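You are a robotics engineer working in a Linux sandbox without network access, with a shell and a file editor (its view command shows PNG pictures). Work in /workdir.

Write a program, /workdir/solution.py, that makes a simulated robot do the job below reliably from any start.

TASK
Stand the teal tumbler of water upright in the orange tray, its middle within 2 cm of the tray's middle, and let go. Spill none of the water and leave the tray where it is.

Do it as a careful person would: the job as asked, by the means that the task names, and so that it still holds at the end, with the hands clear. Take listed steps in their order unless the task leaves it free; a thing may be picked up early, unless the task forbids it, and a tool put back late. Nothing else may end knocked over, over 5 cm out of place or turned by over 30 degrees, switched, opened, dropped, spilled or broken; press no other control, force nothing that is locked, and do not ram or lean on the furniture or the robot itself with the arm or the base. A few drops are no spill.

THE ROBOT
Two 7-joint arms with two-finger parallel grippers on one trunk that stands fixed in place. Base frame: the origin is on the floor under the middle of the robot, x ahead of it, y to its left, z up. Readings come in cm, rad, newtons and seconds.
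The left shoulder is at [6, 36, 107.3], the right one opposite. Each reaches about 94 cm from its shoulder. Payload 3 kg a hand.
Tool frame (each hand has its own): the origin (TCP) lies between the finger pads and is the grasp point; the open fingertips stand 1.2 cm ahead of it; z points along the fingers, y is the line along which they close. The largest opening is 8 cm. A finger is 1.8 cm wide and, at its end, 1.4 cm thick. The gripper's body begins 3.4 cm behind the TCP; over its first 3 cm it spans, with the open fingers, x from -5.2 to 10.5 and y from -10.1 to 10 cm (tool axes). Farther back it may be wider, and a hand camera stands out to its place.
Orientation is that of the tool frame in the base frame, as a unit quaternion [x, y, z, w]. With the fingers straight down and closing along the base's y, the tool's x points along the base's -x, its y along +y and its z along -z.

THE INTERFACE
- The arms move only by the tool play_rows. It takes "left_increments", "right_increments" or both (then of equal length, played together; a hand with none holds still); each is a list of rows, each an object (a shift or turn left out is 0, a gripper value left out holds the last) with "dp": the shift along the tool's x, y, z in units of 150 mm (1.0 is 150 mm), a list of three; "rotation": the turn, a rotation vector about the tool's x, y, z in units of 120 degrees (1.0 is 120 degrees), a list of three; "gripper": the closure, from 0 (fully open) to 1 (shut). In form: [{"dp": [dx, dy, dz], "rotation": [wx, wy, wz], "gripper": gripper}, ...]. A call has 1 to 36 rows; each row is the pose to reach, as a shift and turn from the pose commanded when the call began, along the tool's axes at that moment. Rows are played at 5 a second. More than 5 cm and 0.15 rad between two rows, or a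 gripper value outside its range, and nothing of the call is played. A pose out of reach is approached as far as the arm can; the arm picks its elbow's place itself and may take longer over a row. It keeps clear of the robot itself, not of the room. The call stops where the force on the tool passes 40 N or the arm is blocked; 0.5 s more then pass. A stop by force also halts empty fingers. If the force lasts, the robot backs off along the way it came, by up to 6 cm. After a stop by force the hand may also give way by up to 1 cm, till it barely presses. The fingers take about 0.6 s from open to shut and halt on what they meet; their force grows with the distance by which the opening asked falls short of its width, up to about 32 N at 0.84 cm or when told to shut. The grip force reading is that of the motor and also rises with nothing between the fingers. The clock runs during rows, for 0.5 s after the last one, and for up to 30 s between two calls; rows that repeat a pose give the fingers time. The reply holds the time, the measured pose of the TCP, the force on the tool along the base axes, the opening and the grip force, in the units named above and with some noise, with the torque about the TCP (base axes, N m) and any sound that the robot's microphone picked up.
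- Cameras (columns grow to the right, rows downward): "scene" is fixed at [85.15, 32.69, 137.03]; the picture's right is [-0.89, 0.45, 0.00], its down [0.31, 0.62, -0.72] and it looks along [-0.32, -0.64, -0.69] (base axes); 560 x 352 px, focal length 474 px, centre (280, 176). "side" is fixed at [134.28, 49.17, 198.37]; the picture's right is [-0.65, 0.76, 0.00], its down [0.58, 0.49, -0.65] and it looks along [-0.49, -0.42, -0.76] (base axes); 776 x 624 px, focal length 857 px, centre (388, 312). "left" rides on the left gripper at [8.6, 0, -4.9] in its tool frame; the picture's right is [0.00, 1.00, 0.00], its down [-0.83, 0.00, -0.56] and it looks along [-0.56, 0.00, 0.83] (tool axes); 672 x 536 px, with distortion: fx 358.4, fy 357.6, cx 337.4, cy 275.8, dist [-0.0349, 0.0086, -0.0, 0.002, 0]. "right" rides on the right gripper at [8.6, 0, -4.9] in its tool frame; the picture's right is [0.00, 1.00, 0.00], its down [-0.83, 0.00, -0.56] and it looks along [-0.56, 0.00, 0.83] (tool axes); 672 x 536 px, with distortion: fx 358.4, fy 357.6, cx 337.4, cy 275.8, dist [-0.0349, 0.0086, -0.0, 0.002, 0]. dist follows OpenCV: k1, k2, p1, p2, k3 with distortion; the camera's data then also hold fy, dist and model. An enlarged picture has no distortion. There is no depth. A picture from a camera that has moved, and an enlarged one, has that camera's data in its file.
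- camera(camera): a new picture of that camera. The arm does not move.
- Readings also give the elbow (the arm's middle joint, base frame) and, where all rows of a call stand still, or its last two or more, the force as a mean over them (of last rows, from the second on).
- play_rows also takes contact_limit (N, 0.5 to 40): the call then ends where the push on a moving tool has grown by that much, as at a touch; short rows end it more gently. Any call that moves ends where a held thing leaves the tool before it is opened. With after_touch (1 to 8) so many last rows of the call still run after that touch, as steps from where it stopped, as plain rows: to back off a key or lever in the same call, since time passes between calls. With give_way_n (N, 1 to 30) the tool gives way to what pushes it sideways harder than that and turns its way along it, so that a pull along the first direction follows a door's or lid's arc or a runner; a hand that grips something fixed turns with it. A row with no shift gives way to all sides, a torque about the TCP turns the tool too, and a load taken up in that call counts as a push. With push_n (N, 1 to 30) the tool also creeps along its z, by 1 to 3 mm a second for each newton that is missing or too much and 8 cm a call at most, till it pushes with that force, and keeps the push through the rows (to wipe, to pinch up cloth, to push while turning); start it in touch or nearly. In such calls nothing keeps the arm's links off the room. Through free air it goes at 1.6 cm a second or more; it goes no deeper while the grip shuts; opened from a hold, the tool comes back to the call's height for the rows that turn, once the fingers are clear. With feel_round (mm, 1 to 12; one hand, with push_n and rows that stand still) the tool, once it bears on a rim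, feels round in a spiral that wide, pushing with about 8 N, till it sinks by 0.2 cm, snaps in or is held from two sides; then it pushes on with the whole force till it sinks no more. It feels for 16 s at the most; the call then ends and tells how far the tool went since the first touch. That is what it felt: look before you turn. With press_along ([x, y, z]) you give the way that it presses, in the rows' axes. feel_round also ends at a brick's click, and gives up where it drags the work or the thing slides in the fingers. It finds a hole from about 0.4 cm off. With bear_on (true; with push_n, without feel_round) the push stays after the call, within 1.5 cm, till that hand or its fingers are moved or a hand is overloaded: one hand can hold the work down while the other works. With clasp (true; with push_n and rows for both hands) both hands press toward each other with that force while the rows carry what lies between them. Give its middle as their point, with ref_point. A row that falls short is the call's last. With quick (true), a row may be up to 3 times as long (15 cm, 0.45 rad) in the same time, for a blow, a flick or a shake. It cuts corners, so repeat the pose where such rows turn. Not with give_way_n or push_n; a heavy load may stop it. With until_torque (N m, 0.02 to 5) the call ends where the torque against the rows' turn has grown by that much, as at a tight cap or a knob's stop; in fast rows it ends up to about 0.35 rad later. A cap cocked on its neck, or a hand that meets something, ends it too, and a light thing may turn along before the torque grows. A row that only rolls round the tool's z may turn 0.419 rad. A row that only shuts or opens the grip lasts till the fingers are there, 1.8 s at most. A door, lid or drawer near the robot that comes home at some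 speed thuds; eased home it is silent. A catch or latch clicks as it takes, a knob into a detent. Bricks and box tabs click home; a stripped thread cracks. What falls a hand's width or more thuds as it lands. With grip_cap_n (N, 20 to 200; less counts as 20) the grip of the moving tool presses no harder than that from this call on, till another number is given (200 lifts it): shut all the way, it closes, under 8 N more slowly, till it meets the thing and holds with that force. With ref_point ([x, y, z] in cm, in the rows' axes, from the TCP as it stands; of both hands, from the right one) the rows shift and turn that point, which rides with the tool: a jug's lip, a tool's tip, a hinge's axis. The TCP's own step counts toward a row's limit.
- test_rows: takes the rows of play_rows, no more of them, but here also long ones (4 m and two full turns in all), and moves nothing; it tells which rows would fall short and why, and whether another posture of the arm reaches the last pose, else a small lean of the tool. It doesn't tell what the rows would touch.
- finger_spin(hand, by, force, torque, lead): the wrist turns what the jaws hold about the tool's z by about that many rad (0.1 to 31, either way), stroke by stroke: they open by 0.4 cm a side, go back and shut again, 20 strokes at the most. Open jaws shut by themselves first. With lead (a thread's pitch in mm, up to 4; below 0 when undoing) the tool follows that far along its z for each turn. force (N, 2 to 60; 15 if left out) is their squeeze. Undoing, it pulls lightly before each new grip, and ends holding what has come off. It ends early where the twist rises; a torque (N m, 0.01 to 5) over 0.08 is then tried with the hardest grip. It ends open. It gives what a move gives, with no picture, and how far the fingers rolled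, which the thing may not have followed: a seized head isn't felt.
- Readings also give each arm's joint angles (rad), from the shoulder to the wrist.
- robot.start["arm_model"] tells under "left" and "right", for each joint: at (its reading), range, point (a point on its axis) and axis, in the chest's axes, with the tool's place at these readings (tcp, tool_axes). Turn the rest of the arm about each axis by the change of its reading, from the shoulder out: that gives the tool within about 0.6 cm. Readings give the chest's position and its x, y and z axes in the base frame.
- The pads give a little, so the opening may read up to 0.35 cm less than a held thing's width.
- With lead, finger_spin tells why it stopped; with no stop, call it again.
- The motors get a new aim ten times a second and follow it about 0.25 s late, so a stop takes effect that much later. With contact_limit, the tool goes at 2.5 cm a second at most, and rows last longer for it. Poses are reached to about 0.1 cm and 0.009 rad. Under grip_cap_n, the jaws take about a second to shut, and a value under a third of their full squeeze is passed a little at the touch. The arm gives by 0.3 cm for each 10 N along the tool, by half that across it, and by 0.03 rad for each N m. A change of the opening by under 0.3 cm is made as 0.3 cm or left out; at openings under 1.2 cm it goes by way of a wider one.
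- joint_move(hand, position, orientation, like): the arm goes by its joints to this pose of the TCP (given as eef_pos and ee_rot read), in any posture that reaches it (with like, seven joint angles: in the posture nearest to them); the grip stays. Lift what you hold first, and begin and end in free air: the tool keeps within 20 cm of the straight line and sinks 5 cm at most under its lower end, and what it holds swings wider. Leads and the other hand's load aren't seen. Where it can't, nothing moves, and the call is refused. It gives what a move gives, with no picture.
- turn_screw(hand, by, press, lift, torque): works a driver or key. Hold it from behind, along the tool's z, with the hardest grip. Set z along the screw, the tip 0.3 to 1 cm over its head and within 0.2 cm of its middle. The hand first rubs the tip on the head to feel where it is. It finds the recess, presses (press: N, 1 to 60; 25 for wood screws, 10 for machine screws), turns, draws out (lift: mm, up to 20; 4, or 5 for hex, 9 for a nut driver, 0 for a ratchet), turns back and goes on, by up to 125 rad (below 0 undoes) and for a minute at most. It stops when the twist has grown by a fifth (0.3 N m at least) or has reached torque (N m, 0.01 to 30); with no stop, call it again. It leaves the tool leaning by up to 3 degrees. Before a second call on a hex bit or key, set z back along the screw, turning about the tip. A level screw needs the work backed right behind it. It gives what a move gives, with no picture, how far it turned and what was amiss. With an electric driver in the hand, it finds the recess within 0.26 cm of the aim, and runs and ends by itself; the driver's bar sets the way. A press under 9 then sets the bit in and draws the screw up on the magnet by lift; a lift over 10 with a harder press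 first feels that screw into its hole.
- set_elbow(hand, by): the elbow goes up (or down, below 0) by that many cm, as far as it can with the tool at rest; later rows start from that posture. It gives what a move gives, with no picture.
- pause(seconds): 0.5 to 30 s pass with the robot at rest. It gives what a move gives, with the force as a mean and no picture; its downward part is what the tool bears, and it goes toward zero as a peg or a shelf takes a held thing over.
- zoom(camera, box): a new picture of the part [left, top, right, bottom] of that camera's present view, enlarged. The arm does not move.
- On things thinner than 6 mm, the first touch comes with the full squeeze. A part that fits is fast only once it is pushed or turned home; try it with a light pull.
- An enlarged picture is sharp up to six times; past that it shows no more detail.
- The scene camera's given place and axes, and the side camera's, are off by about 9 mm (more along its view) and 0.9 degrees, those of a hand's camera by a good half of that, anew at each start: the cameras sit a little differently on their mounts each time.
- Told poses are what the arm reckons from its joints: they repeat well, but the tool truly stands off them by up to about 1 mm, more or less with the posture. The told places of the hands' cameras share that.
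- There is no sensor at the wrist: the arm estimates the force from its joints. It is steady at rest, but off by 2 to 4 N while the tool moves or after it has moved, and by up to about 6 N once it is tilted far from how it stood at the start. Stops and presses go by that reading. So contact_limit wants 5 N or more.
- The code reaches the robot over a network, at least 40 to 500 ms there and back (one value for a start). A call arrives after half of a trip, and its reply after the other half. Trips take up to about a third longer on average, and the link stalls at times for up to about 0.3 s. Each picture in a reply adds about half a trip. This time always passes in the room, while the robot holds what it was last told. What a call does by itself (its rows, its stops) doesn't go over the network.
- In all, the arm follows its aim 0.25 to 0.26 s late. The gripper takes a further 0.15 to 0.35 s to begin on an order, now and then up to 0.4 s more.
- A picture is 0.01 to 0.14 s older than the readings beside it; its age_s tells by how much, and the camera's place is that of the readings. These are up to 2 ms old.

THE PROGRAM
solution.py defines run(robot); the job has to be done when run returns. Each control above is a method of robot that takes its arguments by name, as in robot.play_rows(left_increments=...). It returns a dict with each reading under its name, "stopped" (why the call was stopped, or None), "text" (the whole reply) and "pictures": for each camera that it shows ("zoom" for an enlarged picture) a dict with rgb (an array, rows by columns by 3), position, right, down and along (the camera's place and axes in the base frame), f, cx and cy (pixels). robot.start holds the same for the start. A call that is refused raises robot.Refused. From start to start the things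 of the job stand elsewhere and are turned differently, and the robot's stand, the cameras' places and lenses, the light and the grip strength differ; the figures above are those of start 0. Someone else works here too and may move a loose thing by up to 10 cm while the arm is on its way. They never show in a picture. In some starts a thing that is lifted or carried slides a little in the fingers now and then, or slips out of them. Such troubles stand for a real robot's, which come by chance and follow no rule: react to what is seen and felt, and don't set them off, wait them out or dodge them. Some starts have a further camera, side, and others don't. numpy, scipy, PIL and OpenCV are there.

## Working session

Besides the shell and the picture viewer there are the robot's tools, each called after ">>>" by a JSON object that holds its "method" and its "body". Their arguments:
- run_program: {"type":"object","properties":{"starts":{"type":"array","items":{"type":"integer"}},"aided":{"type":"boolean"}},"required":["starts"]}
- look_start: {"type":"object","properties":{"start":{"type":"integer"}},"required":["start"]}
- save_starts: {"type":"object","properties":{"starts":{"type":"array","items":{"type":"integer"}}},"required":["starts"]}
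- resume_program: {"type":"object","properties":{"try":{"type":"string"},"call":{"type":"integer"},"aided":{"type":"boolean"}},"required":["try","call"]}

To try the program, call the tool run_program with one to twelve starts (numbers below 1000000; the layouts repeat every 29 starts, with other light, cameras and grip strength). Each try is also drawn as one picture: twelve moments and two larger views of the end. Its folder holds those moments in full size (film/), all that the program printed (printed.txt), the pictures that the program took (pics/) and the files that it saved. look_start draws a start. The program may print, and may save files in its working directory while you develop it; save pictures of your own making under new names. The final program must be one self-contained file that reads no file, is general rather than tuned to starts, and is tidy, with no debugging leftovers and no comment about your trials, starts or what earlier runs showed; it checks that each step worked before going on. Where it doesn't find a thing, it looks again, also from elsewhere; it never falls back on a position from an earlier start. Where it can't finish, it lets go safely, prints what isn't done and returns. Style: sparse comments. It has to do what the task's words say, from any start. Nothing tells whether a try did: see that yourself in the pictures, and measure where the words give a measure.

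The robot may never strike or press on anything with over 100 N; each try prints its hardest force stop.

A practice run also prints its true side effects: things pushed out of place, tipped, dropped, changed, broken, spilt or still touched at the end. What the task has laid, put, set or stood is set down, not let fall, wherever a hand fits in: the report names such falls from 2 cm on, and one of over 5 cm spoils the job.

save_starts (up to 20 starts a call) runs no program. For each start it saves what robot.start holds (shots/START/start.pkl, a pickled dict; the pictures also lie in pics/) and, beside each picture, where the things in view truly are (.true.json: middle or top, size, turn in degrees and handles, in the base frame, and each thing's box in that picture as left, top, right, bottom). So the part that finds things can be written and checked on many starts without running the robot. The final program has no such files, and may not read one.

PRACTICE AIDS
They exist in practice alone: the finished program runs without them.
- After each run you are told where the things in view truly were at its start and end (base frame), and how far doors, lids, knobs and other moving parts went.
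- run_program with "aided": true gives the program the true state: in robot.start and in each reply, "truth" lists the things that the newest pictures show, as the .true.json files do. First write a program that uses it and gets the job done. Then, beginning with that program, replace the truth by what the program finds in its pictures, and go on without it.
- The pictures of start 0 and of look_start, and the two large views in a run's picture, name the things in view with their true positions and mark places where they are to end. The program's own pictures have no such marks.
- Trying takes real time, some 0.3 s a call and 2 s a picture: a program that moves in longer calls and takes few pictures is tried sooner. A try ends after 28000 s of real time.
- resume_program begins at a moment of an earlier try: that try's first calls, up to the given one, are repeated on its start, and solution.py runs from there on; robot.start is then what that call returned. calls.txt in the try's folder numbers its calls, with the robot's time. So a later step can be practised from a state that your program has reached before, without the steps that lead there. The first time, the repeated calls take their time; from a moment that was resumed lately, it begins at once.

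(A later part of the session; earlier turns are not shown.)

```bash
cd /workdir; ls; wc -l dev/main.py; cat dev/main.py
```

```text
colstat.py
dev
exp1.py
exp2.py
exp3.py
exp_common.py
geo.py
kin.py
logmont.py
mont.py
pics
runs
shots
showlog.py
solution.py
start0
tab.py
vis0.py
vis1.py
vis2.py
vis3.py
vis4.py
622 dev/main.py
"""Stand the teal tumbler upright in the middle of the orange tray. Lengths in cm, angles in degrees."""
import cv2
import numpy as np
from scipy.optimize import least_squares
from scipy.spatial.transform import Rotation

UP = np.array([0.0, 0.0, 1.0])
CUP_HEIGHT, CUP_RIM, CUP_FOOT = 10.0, 3.68, 3.12
TRAY_LENGTH, TRAY_WIDTH, TRAY_HEIGHT, TRAY_FLOOR = 27.6, 21.2, 5.8, 0.4
SKIRTING = 1.0

CAMERA_PLACE = np.array([8.6, 0.0, -4.9])
CAMERA_AXES = np.array([[0, 1, 0], [-0.8271, 0, -0.5621], [-0.5621, 0, 0.8271]])
MOUNT_SPREAD = np.array([0.3, 0.3, 0.6, 0.4, 0.4, 0.4])

PITCH = 25  # keeps the palm off the wall, and off the rim at GRIP_HEIGHT
GRIP_HEIGHT = CUP_HEIGHT - 2.1
GRIP_FORCE = 20
CARRY_HEIGHT = TRAY_HEIGHT + 2.0
REACH = 70.8
TOLERANCE = 1.3
ATTEMPTS = 10


class Trouble(Exception):
    """A step did not work."""


def turn(axes, angles):
    return Rotation.from_euler(axes, angles, degrees=True).as_matrix()


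def ahead(heading):
    return turn("z", heading)[:, 0]


def tool_axes(heading, pitch=PITCH, roll=0):
    """Fingers down, leaning toward heading by pitch."""
    return turn("ZY", [heading, -pitch]) @ np.diag([-1.0, 1, -1]) @ turn("z", roll)


def flat_distance(a, b):
    return np.hypot(a[0] - b[0], a[1] - b[1])


def ring(radius, z):
    angle = np.linspace(0, 2 * np.pi, 72, endpoint=False)
    return np.c_[radius * np.cos(angle), radius * np.sin(angle), np.full(72, z)]


def rounded_box(length, width, radius, z):
    arc = ring(radius, z)[1::2]
    corners = arc + np.sign(arc) * [length / 2 - radius, width / 2 - radius, 0]
    return np.vstack([corners] + [np.linspace(corners[i - 1], corners[i], 12) for i in (0, 9, 18, 27)])


CUP = np.vstack([ring(CUP_FOOT - 0.2, 0), ring(CUP_FOOT, 0.2),
                 ring(CUP_RIM, CUP_HEIGHT - 0.1), ring(CUP_RIM - 0.1, CUP_HEIGHT)])
TRAY = np.vstack([rounded_box(21.8, 15.8, 1.5, 0),
                  rounded_box(TRAY_LENGTH, TRAY_WIDTH, 2.2, TRAY_HEIGHT - 0.8),
                  rounded_box(TRAY_LENGTH, TRAY_WIDTH, 2.2, TRAY_HEIGHT - 0.4),
                  rounded_box(TRAY_LENGTH - 1.5, TRAY_WIDTH - 1.5, 1.5, TRAY_HEIGHT)])


def cup_at(place):
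    """place: the middle of the foot."""
    return CUP + place


def tray_at(pose):
    """pose: the middle of the foot, then the heading of the long side."""
    return TRAY @ turn("z", pose[3]).T + pose[:3]


def normals(polygon):
    side = np.roll(polygon, -1, axis=0) - polygon
    return np.c_[side[:, 1], -side[:, 0]] / (np.linalg.norm(side, axis=1, keepdims=True) + 1e-9)


def outside(polygon, pixels):
    """Signed distance of pixels from a convex polygon."""
    if len(polygon) < 3:
        return np.full(len(pixels), 1e3)
    normal = normals(polygon)
    return (pixels @ normal.T - (normal * polygon).sum(axis=1)).max(axis=1)


def find_patches(mask, least):
    """Borders of the big patches in a mask, the biggest first."""
    mask = cv2.morphologyEx(mask.astype(np.uint8), cv2.MORPH_OPEN, np.ones((3, 3), np.uint8))
    found = cv2.findContours(mask, cv2.RETR_EXTERNAL, cv2.CHAIN_APPROX_NONE)[0]
    found = sorted(found, key=cv2.contourArea, reverse=True)
    if not found or cv2.contourArea(found[0]) < least:
        return []
    return [patch[:, 0] for patch in found if cv2.contourArea(patch) > 0.1 * cv2.contourArea(found[0])]


class View:
    """An undistorted picture with its camera and its teal and orange patches."""

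    def __init__(self, picture, tool=None, mount=None):
        if tool is None:
            self.origin = np.array(picture["position"], float)
            axes = [picture["right"], picture["down"], picture["along"]]
        else:
            self.origin = tool[0] + tool[1] @ CAMERA_PLACE
            axes = CAMERA_AXES @ tool[1].T
        self.axes = Rotation.from_matrix(axes).as_matrix()
        self.mount = np.zeros(6) if mount is None else mount
        self.focal = np.array([picture["f"], picture.get("fy", picture["f"])])
        self.centre = np.array([picture["cx"], picture["cy"]])
        rgb = np.asarray(picture["rgb"], np.float32)
        self.size = np.array(rgb.shape[1::-1])
        if picture.get("dist") is not None:
            lens = np.diag([*self.focal, 1.0])
            lens[:2, 2] = self.centre
            maps = cv2.initUndistortRectifyMap(lens, np.array(picture["dist"], float), None, lens,
                                               rgb.shape[1::-1], cv2.CV_32FC1)
            rgb = cv2.remap(rgb, *maps, cv2.INTER_LINEAR, borderMode=cv2.BORDER_REPLICATE)
        self.rgb = rgb = cv2.GaussianBlur(rgb, (0, 0), 0.9)
        log = np.log(rgb + 6)
        tint = log[..., 1:2] - log[..., [0, 2]]
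        grey = (rgb.min(axis=2) > 35) & (np.abs(tint).max(axis=2) < 0.22)
        if grey.sum() > 2000:
            tint -= np.median(tint[grey], axis=0)
        teal = (tint[..., 0] > 0.2) & (np.abs(tint[..., 1]) < 0.14) & (rgb[..., 1] > 20)
        orange = (tint[..., 0] < -0.75) & (rgb[..., 0] > 35)
        self.patches = {"teal": find_patches(teal, 150), "orange": find_patches(orange, 1000)}
        self.light = np.where(teal | orange, np.nan, log.mean(axis=2)).astype(np.float32)

    def within(self, pixels, margin):
        return np.all((pixels >= margin) & (pixels <= self.size - 1 - margin), axis=-1)

    def project(self, points):
        """Pixels of the points, and whether they lie before the camera."""
        local = ((points - self.origin) @ self.axes.T - self.mount[:3]) @ turn("xyz", self.mount[3:]).T
        return self.centre + self.focal * local[..., :2] / np.maximum(local[..., 2:], 0.5), local[..., 2] > 0.5

    def outline(self, points):
        pixels, before = self.project(points)
        pixels = pixels[before]
        if len(pixels) < 3:
            return pixels
        return pixels[cv2.convexHull(pixels.astype(np.float32), returnPoints=False)[:, 0]]

    def guess(self, colour, area, height=None):
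        """Rough place of a patch: at a known height, or else as far off as its size tells."""
        moments = cv2.moments(cv2.convexHull(self.patches[colour][0]))
        middle = np.array([moments["m10"], moments["m01"]]) / moments["m00"]
        ray = np.r_[(middle - self.centre) / self.focal, 1] @ self.axes
        if height is not None and ray[2] < -0.2:
            return self.origin + ray * (height - self.origin[2]) / ray[2]
        return self.origin + ray * self.focal[0] * np.sqrt(area / moments["m00"])

    def border(self, colour):
        """Pixels on the convex stretches of the patches' borders."""
        kept = np.vstack([patch[outside(cv2.convexHull(patch)[:, 0].astype(float), patch) > -2.5]
                          for patch in self.patches[colour]]).astype(float)
        kept = kept[self.within(kept, 4)]
        return kept[::len(kept) // 120 + 1]

    def edges(self, points, reach):
        """Sub-pixel edges near the outline of the points, and the number of places tried."""
        polygon = self.outline(points)
        if len(polygon) < 3:
            return np.zeros((0, 2)), 0
        length = np.r_[0, np.cumsum(np.linalg.norm(np.roll(polygon, -1, axis=0) - polygon, axis=1))]
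        at = np.linspace(0, length[-1], 160, endpoint=False)
        side = np.searchsorted(length, at, "right") - 1
        normal = normals(polygon)[side]
        pixels = polygon[side] + (at - length[side])[:, None] * np.c_[-normal[:, 1], normal[:, 0]]
        shown = self.within(pixels, reach + 2)
        pixels, normal = pixels[shown], normal[shown]
        if not len(pixels):
            return pixels, 0
        offset = np.arange(-reach - 1, reach + 1.01, 0.5)
        lines = (pixels[:, None] + offset[:, None] * normal[:, None]).astype(np.float32)
        profile = np.sqrt(cv2.remap(self.rgb, lines, None, cv2.INTER_CUBIC).clip(0) + 4)
        change = profile[:, 2:] - profile[:, :-2]
        change = np.sqrt(change.mean(axis=2) ** 2 + 9 * change.var(axis=2))
        before, here, after, offset = change[:, :-2], change[:, 1:-1], change[:, 2:], offset[2:-2]
        score = (here >= before) * (here > after) * here * np.exp(-(offset / reach) ** 2)
        exact = offset + 0.25 * (before - after) / np.minimum(before - 2 * here + after, -1e-6)
        shift = exact[np.arange(len(pixels)), score.argmax(axis=1)]
        return (pixels + shift[:, None] * normal)[score.max(axis=1) > 0.08], len(pixels)

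    def patch_match(self, points, colour, outward, inward=np.inf):
        """Share of the patches' border that lies at most so many pixels off the outline."""
        if not self.patches[colour]:
            return 0.0
        gap = outside(self.outline(points), self.border(colour))
        return ((gap < outward) & (gap > -inward)).sum() / max(len(gap), 20)

    def cup_match(self, points):
        """From 0 to 1: how well the outline follows edges and holds the teal patch."""
        found, tried = self.edges(points, 5)
        on_edges = np.exp(-(outside(self.outline(points), found) / 2.5) ** 2).sum() / max(tried, 30)
        return on_edges * self.patch_match(points, "teal", 10)


def soften(gap, scale):
    return np.sign(gap) * np.sqrt(np.log1p((gap / scale) ** 2))


def solve(shape, marks, loss, start, prior, spread):
    """Parameters that put the shape's outline on the marked pixels of each view, and the cost."""
    def residuals(steps):
        points = shape(prior + steps * spread)
        return np.concatenate([loss(outside(view.outline(points), pixels)) for view, pixels in marks] + [steps])

    result = least_squares(residuals, (start - prior) / spread, x_scale="jac", max_nfev=30, ftol=1e-4)
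    return prior + result.x * spread, result.cost


def fit_patches(views, colour, shape, starts, spread, scales):
    """The best fit of a shape to the patches of a colour."""
    marks, fits = [(view, view.border(colour)) for view in views], []
    for start in starts:
        pose = start
        for scale in scales:
            # A border inside the outline may be that of something in front, so it counts for less.
            def loss(gap):
                return np.where(gap > 0, soften(gap, scale), 0.6 * soften(gap, 0.6 * scale))
            pose, cost = solve(shape, marks, loss, pose, start, np.array(spread))
        fits.append((cost + 0.05 * flat_distance(pose, starts[0]), pose))
    return min(fits, key=lambda fit: fit[0])[1]


def fit_edges(views, shape, starts, spread, reaches=(12, 6, 3)):
    """The best fit of the tumbler to the edges of all views, or None."""
    best, found = 0.55, None
    for start in starts:
        pose = start
        for reach in reaches:
            marks = [(view, view.edges(shape(pose), reach)[0]) for view in views]
            pose = solve(shape, marks, lambda gap: 0.5 * soften(gap, reach / 6), pose, start, np.array(spread))[0]
        match = min(view.cup_match(shape(pose)) for view in views)
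        if match > best:
            best, found = match, pose
    return found


def find_tray(views, last=None):
    """The tray's pose, or None. A last pose gives its level and its rough heading."""
    views = [view for view in views if view.patches["orange"]]
    if not views:
        return None
    if last is None:
        starts = [np.r_[view.guess("orange", 450) - 3 * UP, heading] for view in views for heading in (0, 45, 90, 135)]
        spread, scales = [20, 20, 20, 60], (40, 15)
    else:
        starts = [last] + [np.r_[view.guess("orange", 450, last[2] + 3)[:2], last[2:]] for view in views]
        spread, scales = [10, 10, 0.03, 5], (40, 12, 4)
    pose = fit_patches(views, "orange", tray_at, starts, spread, scales)
    slack = scales[-1] + 2
    return pose if max(view.patch_match(tray_at(pose), "orange", slack, slack) for view in views) > 0.6 else None


def find_cup(views, level, doubt):
    """The tumbler's rough place on a level known to within doubt, or None."""
    views = [view for view in views if view.patches["teal"]]
    if not views:
        return None
    starts = [np.r_[view.guess("teal", 70, level + CUP_HEIGHT / 2)[:2], level] for view in views]
    place = fit_patches(views, "teal", cup_at, starts, [20, 20, doubt], (30, 10))
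    return place if max(view.patch_match(cup_at(place), "teal", 12) for view in views) > 0.7 else None


def measure_cup(view, last):
    """The exact place of the tumbler, upright on the level of its last place, or None."""
    starts = [last]
    rough = find_cup([view], last[2], 0.02)
    if rough is not None:
        # Orange reflections shrink the patch, which makes the tumbler seem farther off.
        nearer = (view.origin - rough) * [1, 1, 0] / flat_distance(view.origin, rough)
        starts += [rough + k * nearer for k in range(8)]
    return fit_edges([view], cup_at, starts, [5, 5, 0.02])


def find_wall(views, cup, tray, headings):
    """Heading into the wall and its distance from the origin, from where the dark ledge ends; or None."""
    along, across = np.meshgrid(np.arange(-30, 30, 0.5), np.arange(0, 18, 0.15))
    best, wall = 16.0, None
    for heading in headings:
        inward = ahead(heading)
        near = cup + inward * ((tray[:3] - cup) @ inward + 4)
        grid = near + along[..., None] * np.cross(UP, inward) + across[..., None] * inward
        for view in views:
            pixels, before = view.project(grid)
            light = cv2.remap(view.light, pixels.astype(np.float32), None, cv2.INTER_LINEAR)
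            light[~(before & view.within(pixels, 2))] = np.nan
            step = np.nan_to_num((light[4:] - light[:-4]).clip(0, 1.5)).sum(axis=1)
            if step.max() > best:
                best, wall = step.max(), (heading, near @ inward + across[step.argmax() + 2, 0] + SKIRTING)
    return wall


class Arm:
    def __init__(self, robot, name, side):
        self.robot, self.name, self.side = robot, name, side
        self.shoulder = np.array([6.0, 36 * side, 107.3])
        self.readings = robot.start
        self.mount = np.zeros(6)

    def read(self, what):
        return self.readings[f"{self.name}_{what}"]

    def pose(self):
        return np.array(self.read("eef_pos"), float), Rotation.from_quat(self.read("ee_rot")).as_matrix()

    def holds(self):
        return abs(self.read("gripper_width") - 7.1) < 0.5 and self.read("finger_force") > 8

    def stretch(self, place, axes):
        """Distance from the shoulder to the wrist at this pose of the tool."""
        span = place - 20.7 * axes[:, 2] - self.shoulder
        return np.hypot(span @ axes[:, 2], np.linalg.norm(span @ axes[:, :2]) - 8.8)

    def play(self, rows, **options):
        self.readings = self.robot.play_rows(**{f"{self.name}_increments": rows}, **options)
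        return self.readings["stopped"]

    def glide(self, place, axes, speed, **options):
        """One eased, straight move; returns why it was stopped, if it was."""
        here, now = self.pose()
        shift, spin = (place - here) @ now, np.degrees(Rotation.from_matrix(now.T @ axes).as_rotvec())
        seconds = np.pi / 2 * max(np.linalg.norm(shift) / speed, np.linalg.norm(spin) / 35)
        count = int(np.clip(np.ceil(5 * seconds), 3, 36))
        progress = (1 - np.cos(np.linspace(0, np.pi, count + 1)[1:])) / 2
        return self.play([{"dp": (shift * k / 15).tolist(), "rotation": (spin * k / 120).tolist()}
                          for k in progress], **options)

    def move(self, place, axes, speed=20, **options):
        stopped = self.glide(place, axes, speed, **options)
        if stopped or np.linalg.norm(self.pose()[0] - place) > 1:
            raise Trouble(f"the {self.name} hand did not get there ({stopped or 'out of reach'})")

    def shift(self, by, speed):
        here, axes = self.pose()
        self.move(here + by, axes, speed)

    def grip(self, closure):
        self.play([{"gripper": closure}] * 7, grip_cap_n=GRIP_FORCE)

    def settle(self):
        self.readings = self.robot.pause(seconds=0.5)

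    def look(self):
        self.settle()
        return View(self.robot.camera(camera=self.name)["pictures"][self.name], self.pose(), self.mount)


class Job:
    def __init__(self, robot):
        self.robot = robot
        self.arms = [Arm(robot, "left", 1), Arm(robot, "right", -1)]
        self.cup = self.tray = self.wall = None
        self.seated = self.hang = None

    def room(self, place):
        """Distance from the wall."""
        return self.wall[1] - place[:3] @ ahead(self.wall[0])

    def goal(self):
        return self.tray[:3] + TRAY_FLOOR * UP

    def in_tray(self, place):
        return np.all(np.abs((place - self.tray[:3]) @ turn("z", self.tray[3])) < [TRAY_LENGTH / 2, TRAY_WIDTH / 2, 5])

    def other(self, arm):
        return self.arms[arm is self.arms[0]]

    def stance(self, arm, place):
        """Cost and heading of the arm's best hold on a tumbler standing at place."""
        options = [(np.inf, self.wall[0])]
        for swing in range(-60, 61, 5):
            forward, sideways = np.abs(ahead(swing)[:2])
            bulge = max(2.85 * forward + 1.8 * sideways, 10 * sideways)
            stretch = arm.stretch(place + GRIP_HEIGHT * UP, tool_axes(self.wall[0] + swing))
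            if stretch < REACH and (swing == 0 or bulge + 0.8 < self.room(place)):
                options.append((abs(swing) / 8 + max(0, stretch - REACH + 3), self.wall[0] + swing))
        return min(options)

    def plan(self, holder=None):
        """The arm that carries the tumbler and where to: the tray, or a spot on the ledge for the other arm."""
        goal, inward = self.goal(), ahead(self.wall[0])
        along = np.cross(UP, inward)
        gap = (self.cup - goal) @ along
        spots = [self.tray[:3] + inward * (self.room(goal) - 8) + along * np.sign(gap) * distance
                 for distance in np.arange(TRAY_LENGTH / 2 + CUP_RIM + 3, abs(gap), 2)]
        options = []
        for arm in [holder] if holder else self.arms:
            fetch = 0 if holder else self.stance(arm, self.cup)[0]
            options.append((fetch + self.stance(arm, goal)[0], arm, goal))
            deliver = self.stance(self.other(arm), goal)[0]
            for spot in spots:
                handover = self.stance(arm, spot)[0] + self.stance(self.other(arm), spot)[0]
                options.append((100 + fetch + handover + deliver, arm, spot))
        cost, arm, target = min(options, key=lambda option: option[0])
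        return (arm, target) if np.isfinite(cost) else (None, None)

    def travel(self, arm, place, axes):
        """Moves high up and away from the wall where the way is long."""
        here, now = arm.pose()
        if flat_distance(here, place) > 15:
            top = max(here[2], place[2])
            back = max(0, 18 - self.room(here)) * ahead(self.wall[0]) if self.wall else 0
            clear = np.r_[here[:2], top] - back
            if np.linalg.norm(clear - here) > 1:
                arm.move(clear, now)
            if top > place[2] + 2:
                arm.move(np.r_[place[:2], top], axes)
        arm.move(place, axes)

    def park(self, arm, swing=0, pitch=0):
        place, axes = np.array([42.0, 36 * arm.side, 103]), tool_axes(swing * arm.side, pitch)
        here, now = arm.pose()
        if np.linalg.norm(here - place) > 1 or not np.allclose(now, axes, atol=0.05):
            self.travel(arm, place, axes)

    def fixed_views(self):
        names = [name for name in self.robot.start["pictures"] if name not in ("left", "right")]
        return [View(self.robot.camera(camera=name)["pictures"][name]) for name in names]

    def survey(self, views=None):
        """Finds the tray, the tumbler and the wall roughly, looking from elsewhere until all are seen."""
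        for lookout in (None, (0, 0), (-35, 20), (35, 20)):
            if lookout:
                for arm in self.arms:
                    self.park(arm, *lookout)
            if lookout or not views:
                views = self.fixed_views() + [arm.look() for arm in self.arms]
            tray = find_tray(views)
            cup = None if tray is None else find_cup(views, tray[2], 0.3)
            if cup is None:
                continue
            bearing = np.degrees(np.arctan2(cup[1] + tray[1], cup[0] + tray[0]))
            wall = self.wall or find_wall(views, cup, tray, np.arange(bearing - 70, bearing + 70, 2))
            if wall:
                self.cup, self.tray, self.wall = cup, tray, wall
                return
        raise Trouble("the tumbler and the tray were not both found on the ledge")

    def look_from(self, arm, front, above, pitch, roll=0):
        """A picture with the hand so far in front of the tumbler and above its rim."""
        front += max(0, CUP_RIM - self.room(self.cup))
        place = self.cup - front * ahead(self.wall[0]) + (CUP_HEIGHT + above) * UP
        self.travel(arm, place, tool_axes(self.wall[0], pitch, roll))
        return arm.look()

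    def inspect(self, arm):
        """Measures the tumbler from several sides, and with it how the hand's camera sits on its mount."""
        def shape(x):
            arm.mount[:] = x[3:]
            return cup_at(x[:3])

        views = [self.look_from(arm, 14, 12, 0)]
        rough = find_cup(views, self.cup[2], 0.3)
        if rough is None:
            raise Trouble("the tumbler is not where it was seen")
        if self.in_tray(rough):
            exact = measure_cup(views[0], rough)
            rough = rough if exact is None else exact
        self.cup = rough
        views += [self.look_from(arm, *pose) for pose in ((10, 7, 20, 30), (10, 7, 20, -30), (9, 4, 42))]
        mount = arm.mount.copy()
        starts = [np.r_[place, mount] for place in (rough, find_cup(views, rough[2], 3)) if place is not None]
        found = fit_edges(views, shape, starts, np.r_[5, 5, 5, MOUNT_SPREAD], (16, 10, 5, 3))
        arm.mount[:] = mount if found is None else found[3:]
        if found is None:
            raise Trouble("the tumbler was not seen standing still and upright")
        self.cup = found[:3]
        self.tray[2] = self.cup[2] - TRAY_FLOOR * self.in_tray(self.cup)
        self.update_tray(views[:1])
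        headings = self.wall[0] + np.arange(-4, 4.1, 0.5)
        self.wall = find_wall(views, np.r_[self.cup[:2], self.tray[2]], self.tray, headings) or self.wall

    def update_tray(self, views):
        tray = find_tray(views, self.tray)
        if tray is not None:
            self.tray = tray
        return tray is not None

    def grasp(self, arm):
        """Slides the open fingers round the tumbler from the front, looking at every stage, and shuts them."""
        heading = self.stance(arm, self.cup)[1]
        axes = tool_axes(heading)
        for front, above, speed in ((6, 4.5, 12), (6, 0, 8), (2.5, 0, 4), (0, 0, 2.5)):
            arm.move(self.cup + (GRIP_HEIGHT + above) * UP - front * ahead(heading), axes, speed)
            view = arm.look()
            seen = measure_cup(view, self.cup)
            if seen is None or flat_distance(seen, self.cup) > (1.0 if front > 5 else 0.5):
                raise Trouble("the tumbler has moved")
            sideways = np.cross(UP, ahead(heading))
            self.cup = self.cup + sideways * ((seen - self.cup) @ sideways)
        arm.grip(1.0)
        self.seated = self.see_hold(arm, arm.look())
        if self.seated is None:
            raise Trouble("the fingers did not shut on the tumbler")
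        self.hang = self.cup - arm.pose()[0]
        self.drop = -self.hang[2]

    def see_hold(self, arm, view):
        """The held tumbler's shift, depth under the fingers and tilt; None if it is not held or not seen."""
        here, axes = arm.pose()

        def shape(x):
            return cup_at([x[0], x[1], -x[2]]) @ Rotation.from_rotvec(axes[:, 1] * np.radians(x[3])).as_matrix().T + here

        starts = [np.array([0, 0, GRIP_HEIGHT + slide, 0]) for slide in np.arange(-0.25, 2.8, 0.25)]
        return fit_edges([view], shape, starts, [0.1, 0.1, 1, 10]) if arm.holds() else None

    def hold_over(self, arm, place, height, axes, speed):
        """Holds the tumbler's foot so high over place, and notes how far it has slid in the fingers."""
        arm.move(place + (height + self.drop) * UP, axes, speed)
        view = arm.look()
        if not arm.holds():
            raise Trouble("the tumbler slipped out of the fingers")
        hold = self.see_hold(arm, view)
        if hold is not None:
            self.drop = -self.hang[2] + hold[2] - self.seated[2]
        return view

    def carry(self, arm):
        off_wall = max(0, CUP_RIM + 1.5 - self.room(self.cup)) * ahead(self.wall[0])
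        self.hold_over(arm, self.cup - off_wall, CARRY_HEIGHT, arm.pose()[1], 7)
        for _ in range(5):
            target = self.plan(arm)[1]
            if target is None:
                raise Trouble("the tray is out of reach")
            axes = tool_axes(self.stance(arm, target)[1])
            view = self.hold_over(arm, target, CARRY_HEIGHT, axes, 12)
            if not self.in_tray(target):
                break
            if not self.update_tray([view]):
                self.update_tray(self.fixed_views())
                continue
            if flat_distance(self.goal(), target) < 0.4:
                break
        else:
            raise Trouble("the tray was not found under the hand")
        self.set_down(arm, target, axes)

    def set_down(self, arm, place, axes):
        self.hold_over(arm, place, 1.8, axes, 6)
        for _ in range(3):
            arm.glide(place + (self.drop - 0.8) * UP, axes, 0.6, contact_limit=5)
            if arm.pose()[0][2] < place[2] + self.drop + 0.4:
                break
        else:
            raise Trouble("something is under the tumbler")
        self.cup = np.r_[arm.pose()[0][:2], place[2]]
        arm.grip(0.0)
        if arm.read("gripper_width") < 7.7:
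            raise Trouble("the fingers did not open")
        self.withdraw(arm)

    def withdraw(self, arm):
        forward = arm.pose()[1][:, 2] * [1, 1, 0] / np.sin(np.radians(PITCH))
        arm.shift(6 * UP - 7 * forward, 8)

    def check(self, arm):
        """Whether the tumbler is seen upright in the middle of the tray."""
        view = self.look_from(arm, 14, 12, 0)
        seen = measure_cup(view, self.cup)
        if seen is None or not self.update_tray([view]):
            return False
        self.cup = seen
        return flat_distance(self.cup, self.tray) < TOLERANCE

    def recover(self, arm):
        """Puts a held tumbler back where it stood; leaves the hand open and clear."""
        arm.settle()
        here, axes = arm.pose()
        if arm.holds() and flat_distance(here, self.cup) + abs(here[2] - self.cup[2] - GRIP_HEIGHT) > 1:
            arm.move(np.r_[here[:2], self.cup[2] + CARRY_HEIGHT + self.drop], axes, 6)
            axes = tool_axes(self.stance(arm, self.cup)[1])
            self.hold_over(arm, self.cup, CARRY_HEIGHT, axes, 12)
            self.set_down(arm, self.cup, axes)
            return
        if arm.holds():
            arm.grip(0.0)
        # Fingers that shut on nothing may be inside the rim, so they rise before they open.
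        rise = self.cup[2] + CUP_HEIGHT + 5 - here[2]
        if rise > 0:
            arm.shift(rise * UP - 2 * ahead(self.wall[0]), 6)
        if arm.read("gripper_width") < 7.7:
            arm.grip(0.0)

    def work(self):
        self.survey([View(picture) for picture in self.robot.start["pictures"].values()])
        problem = "the tumbler does not stand in the middle of the tray"
        for _ in range(ATTEMPTS):
            arm = self.plan()[0] or min(self.arms, key=lambda arm: np.linalg.norm(self.cup - arm.shoulder))
            try:
                self.park(self.other(arm))
                self.inspect(arm)
                if flat_distance(self.cup, self.tray) > TOLERANCE:
                    carrier = self.plan()[0]
                    if carrier is None:
                        raise Trouble("the tumbler or the tray is out of reach")
                    if carrier is not arm:
                        continue
                    self.grasp(arm)
                    self.carry(arm)
                if self.in_tray(self.cup) and self.check(arm):
                    return
            except (Trouble, self.robot.Refused) as trouble:
                problem = str(trouble)
                print("Trying again:", problem)
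                self.recover(arm)
                self.survey()
        raise Trouble(problem)


def run(robot):
    try:
        Job(robot).work()
    except (Trouble, robot.Refused) as trouble:
        print("Not done: the tumbler is not known to stand in the tray;", trouble)
    else:
        print("Done: the tumbler stands in the middle of the tray.")
```

```bash
cd /workdir; cat dev/hooks.py; ls runs | tail -40; ls runs/008_start19; cat runs/008_start19/printed.txt; cat runs/008_start19/calls.txt
```

```text
import pickle as _pk, time as _tm
np.set_printoptions(precision=2, suppress=True, linewidth=200)
_LOG, _TXT = [], []
_real_run = run
class _Spy:
    def __init__(s, r): s._r = r; s.start = r.start; s.Refused = r.Refused; s.clock = 0
    def __getattr__(s, n):
        f = getattr(s._r, n)
        def g(**k):
            r = f(**k); _LOG.append((n, k, r)); s.clock = r.get('clock', s.clock)
            if r.get('stopped'): _TXT.append(f'   call {len(_LOG)} stopped: {r["stopped"][:90]}')
            return r
        return g
def _trace(owner, name, show):
    f = getattr(owner, name) if owner else globals()[name]
    def g(*a, **k):
        try: r = f(*a, **k)
        except Trouble as e:
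            _TXT.append(f'[{len(_LOG)}] {name} TROUBLE {e}'); raise
        _TXT.append(f'[{len(_LOG)}] {name} {show(r, *a)}'); return r
    setattr(owner, name, g) if owner else globals().__setitem__(name, g)
_trace(Job, 'survey', lambda r, j, *a: f'cup {j.cup} tray {j.tray} wall {np.array(j.wall)}')
_trace(Job, 'inspect', lambda r, j, a: f'{a.name} cup {j.cup} room {j.room(j.cup):.1f} tray {j.tray} wall {np.array(j.wall)} mount {a.mount}')
_trace(Job, 'plan', lambda r, j, *a: f'{r[0] and r[0].name} {r[1]} ' + (f'{np.array(j.stance(r[0], j.cup))} {np.array(j.stance(r[0], r[1]))}' if r[0] else ''))
_trace(Job, 'see_hold', lambda r, j, a, v: f'{r} w {a.read("gripper_width")} F {a.read("finger_force")} at {a.pose()[0]}')
_trace(Job, 'update_tray', lambda r, j, v: f'{r} {j.tray}')
_trace(Job, 'grasp', lambda r, j, a: f'{j.cup}')
_trace(Job, 'set_down', lambda r, j, a, p, x: f'{p} -> {j.cup} drop {j.drop:.2f}')
_trace(Job, 'check', lambda r, j, a: f'{r} {j.cup} off {flat_distance(j.cup, j.tray):.2f}')
_trace(Job, 'carry', lambda r, j, a: '')
_trace(None, 'measure_cup', lambda r, v, l: f'{None if r is None else (r - l, round(v.cup_match(cup_at(r)), 2))}')
def run(robot):
    s = _Spy(robot)
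    try: _real_run(s)
    finally:
        _TXT.append(f'clock {s.clock}')
        open('trace.txt', 'w').write('\n'.join(_TXT) + '\n')
        if KEEP: _pk.dump((robot.start, _LOG), open('log.pkl', 'wb'))
KEEP = True
003_start0
004_start0
004_start11
004_start12
004_start15
004_start2
004_start20
004_start25
004_start9
005_start6
006_start0
006_start12
006_start20
006_start25
006_start4
006_start7
007_start1
007_start10
007_start11
007_start13
007_start14
007_start15
007_start2
007_start3
007_start5
007_start6
007_start8
007_start9
008_start16
008_start17
008_start18
008_start19
008_start21
008_start22
008_start23
008_start24
008_start26
008_start27
008_start28
008_start35
calls.txt
film
film.png
log.pkl
pics
printed.txt
solution.py
trace.txt
Trying again: the right hand did not get there (stopped in row 7 (right hand): the held thing left the tool; the commanded pose is now the measured one)
Done: the tumbler stands in the middle of the tray.
1 4.1 s play_rows
2 7.7 s play_rows
3 10.6 s play_rows
4 11.7 s pause
5 11.8 s camera
6 16.5 s play_rows
7 17.6 s pause
8 17.7 s camera
9 21.3 s play_rows
10 22.4 s pause
11 22.5 s camera
12 25.1 s play_rows
13 26.2 s pause
14 26.3 s camera
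15 28.9 s play_rows
16 30.0 s pause
17 30.1 s camera
18 32.3 s play_rows
19 33.4 s pause
20 33.5 s camera
21 36.0 s play_rows
22 37.1 s pause
23 37.2 s camera
24 39.9 s play_rows
25 41.1 s pause
26 41.2 s camera
27 44.2 s play_rows
28 45.3 s pause
29 45.4 s camera
30 49.0 s play_rows
31 50.1 s pause
32 50.2 s camera
33 53.3 s play_rows
34 54.4 s pause
35 57.2 s play_rows
36 57.3 s camera
37 57.5 s camera
38 58.8 s pause
39 59.0 s camera
40 60.2 s pause
41 60.3 s camera
42 65.5 s play_rows
43 66.6 s pause
44 66.7 s camera
45 69.3 s play_rows
46 70.4 s pause
47 70.5 s camera
48 74.0 s play_rows
49 75.1 s pause
50 75.3 s camera
51 77.8 s play_rows
52 78.9 s pause
53 79.0 s camera
54 81.6 s play_rows
55 82.7 s pause
56 82.8 s camera
57 84.9 s play_rows
58 86.0 s pause
59 86.1 s camera
60 88.7 s play_rows
61 89.8 s pause
62 89.9 s camera
63 92.6 s play_rows
64 93.7 s pause
65 93.8 s camera
66 97.0 s play_rows
67 98.1 s pause
68 98.2 s camera
69 101.5 s play_rows
70 102.7 s pause
71 102.8 s camera
72 109.3 s play_rows
73 110.4 s pause
74 110.5 s camera
75 113.6 s play_rows
76 114.7 s pause
77 114.8 s camera
78 121.8 s play_rows
79 124.2 s play_rows
80 126.8 s play_rows
81 128.6 s play_rows
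82 129.7 s pause
83 129.8 s camera
```

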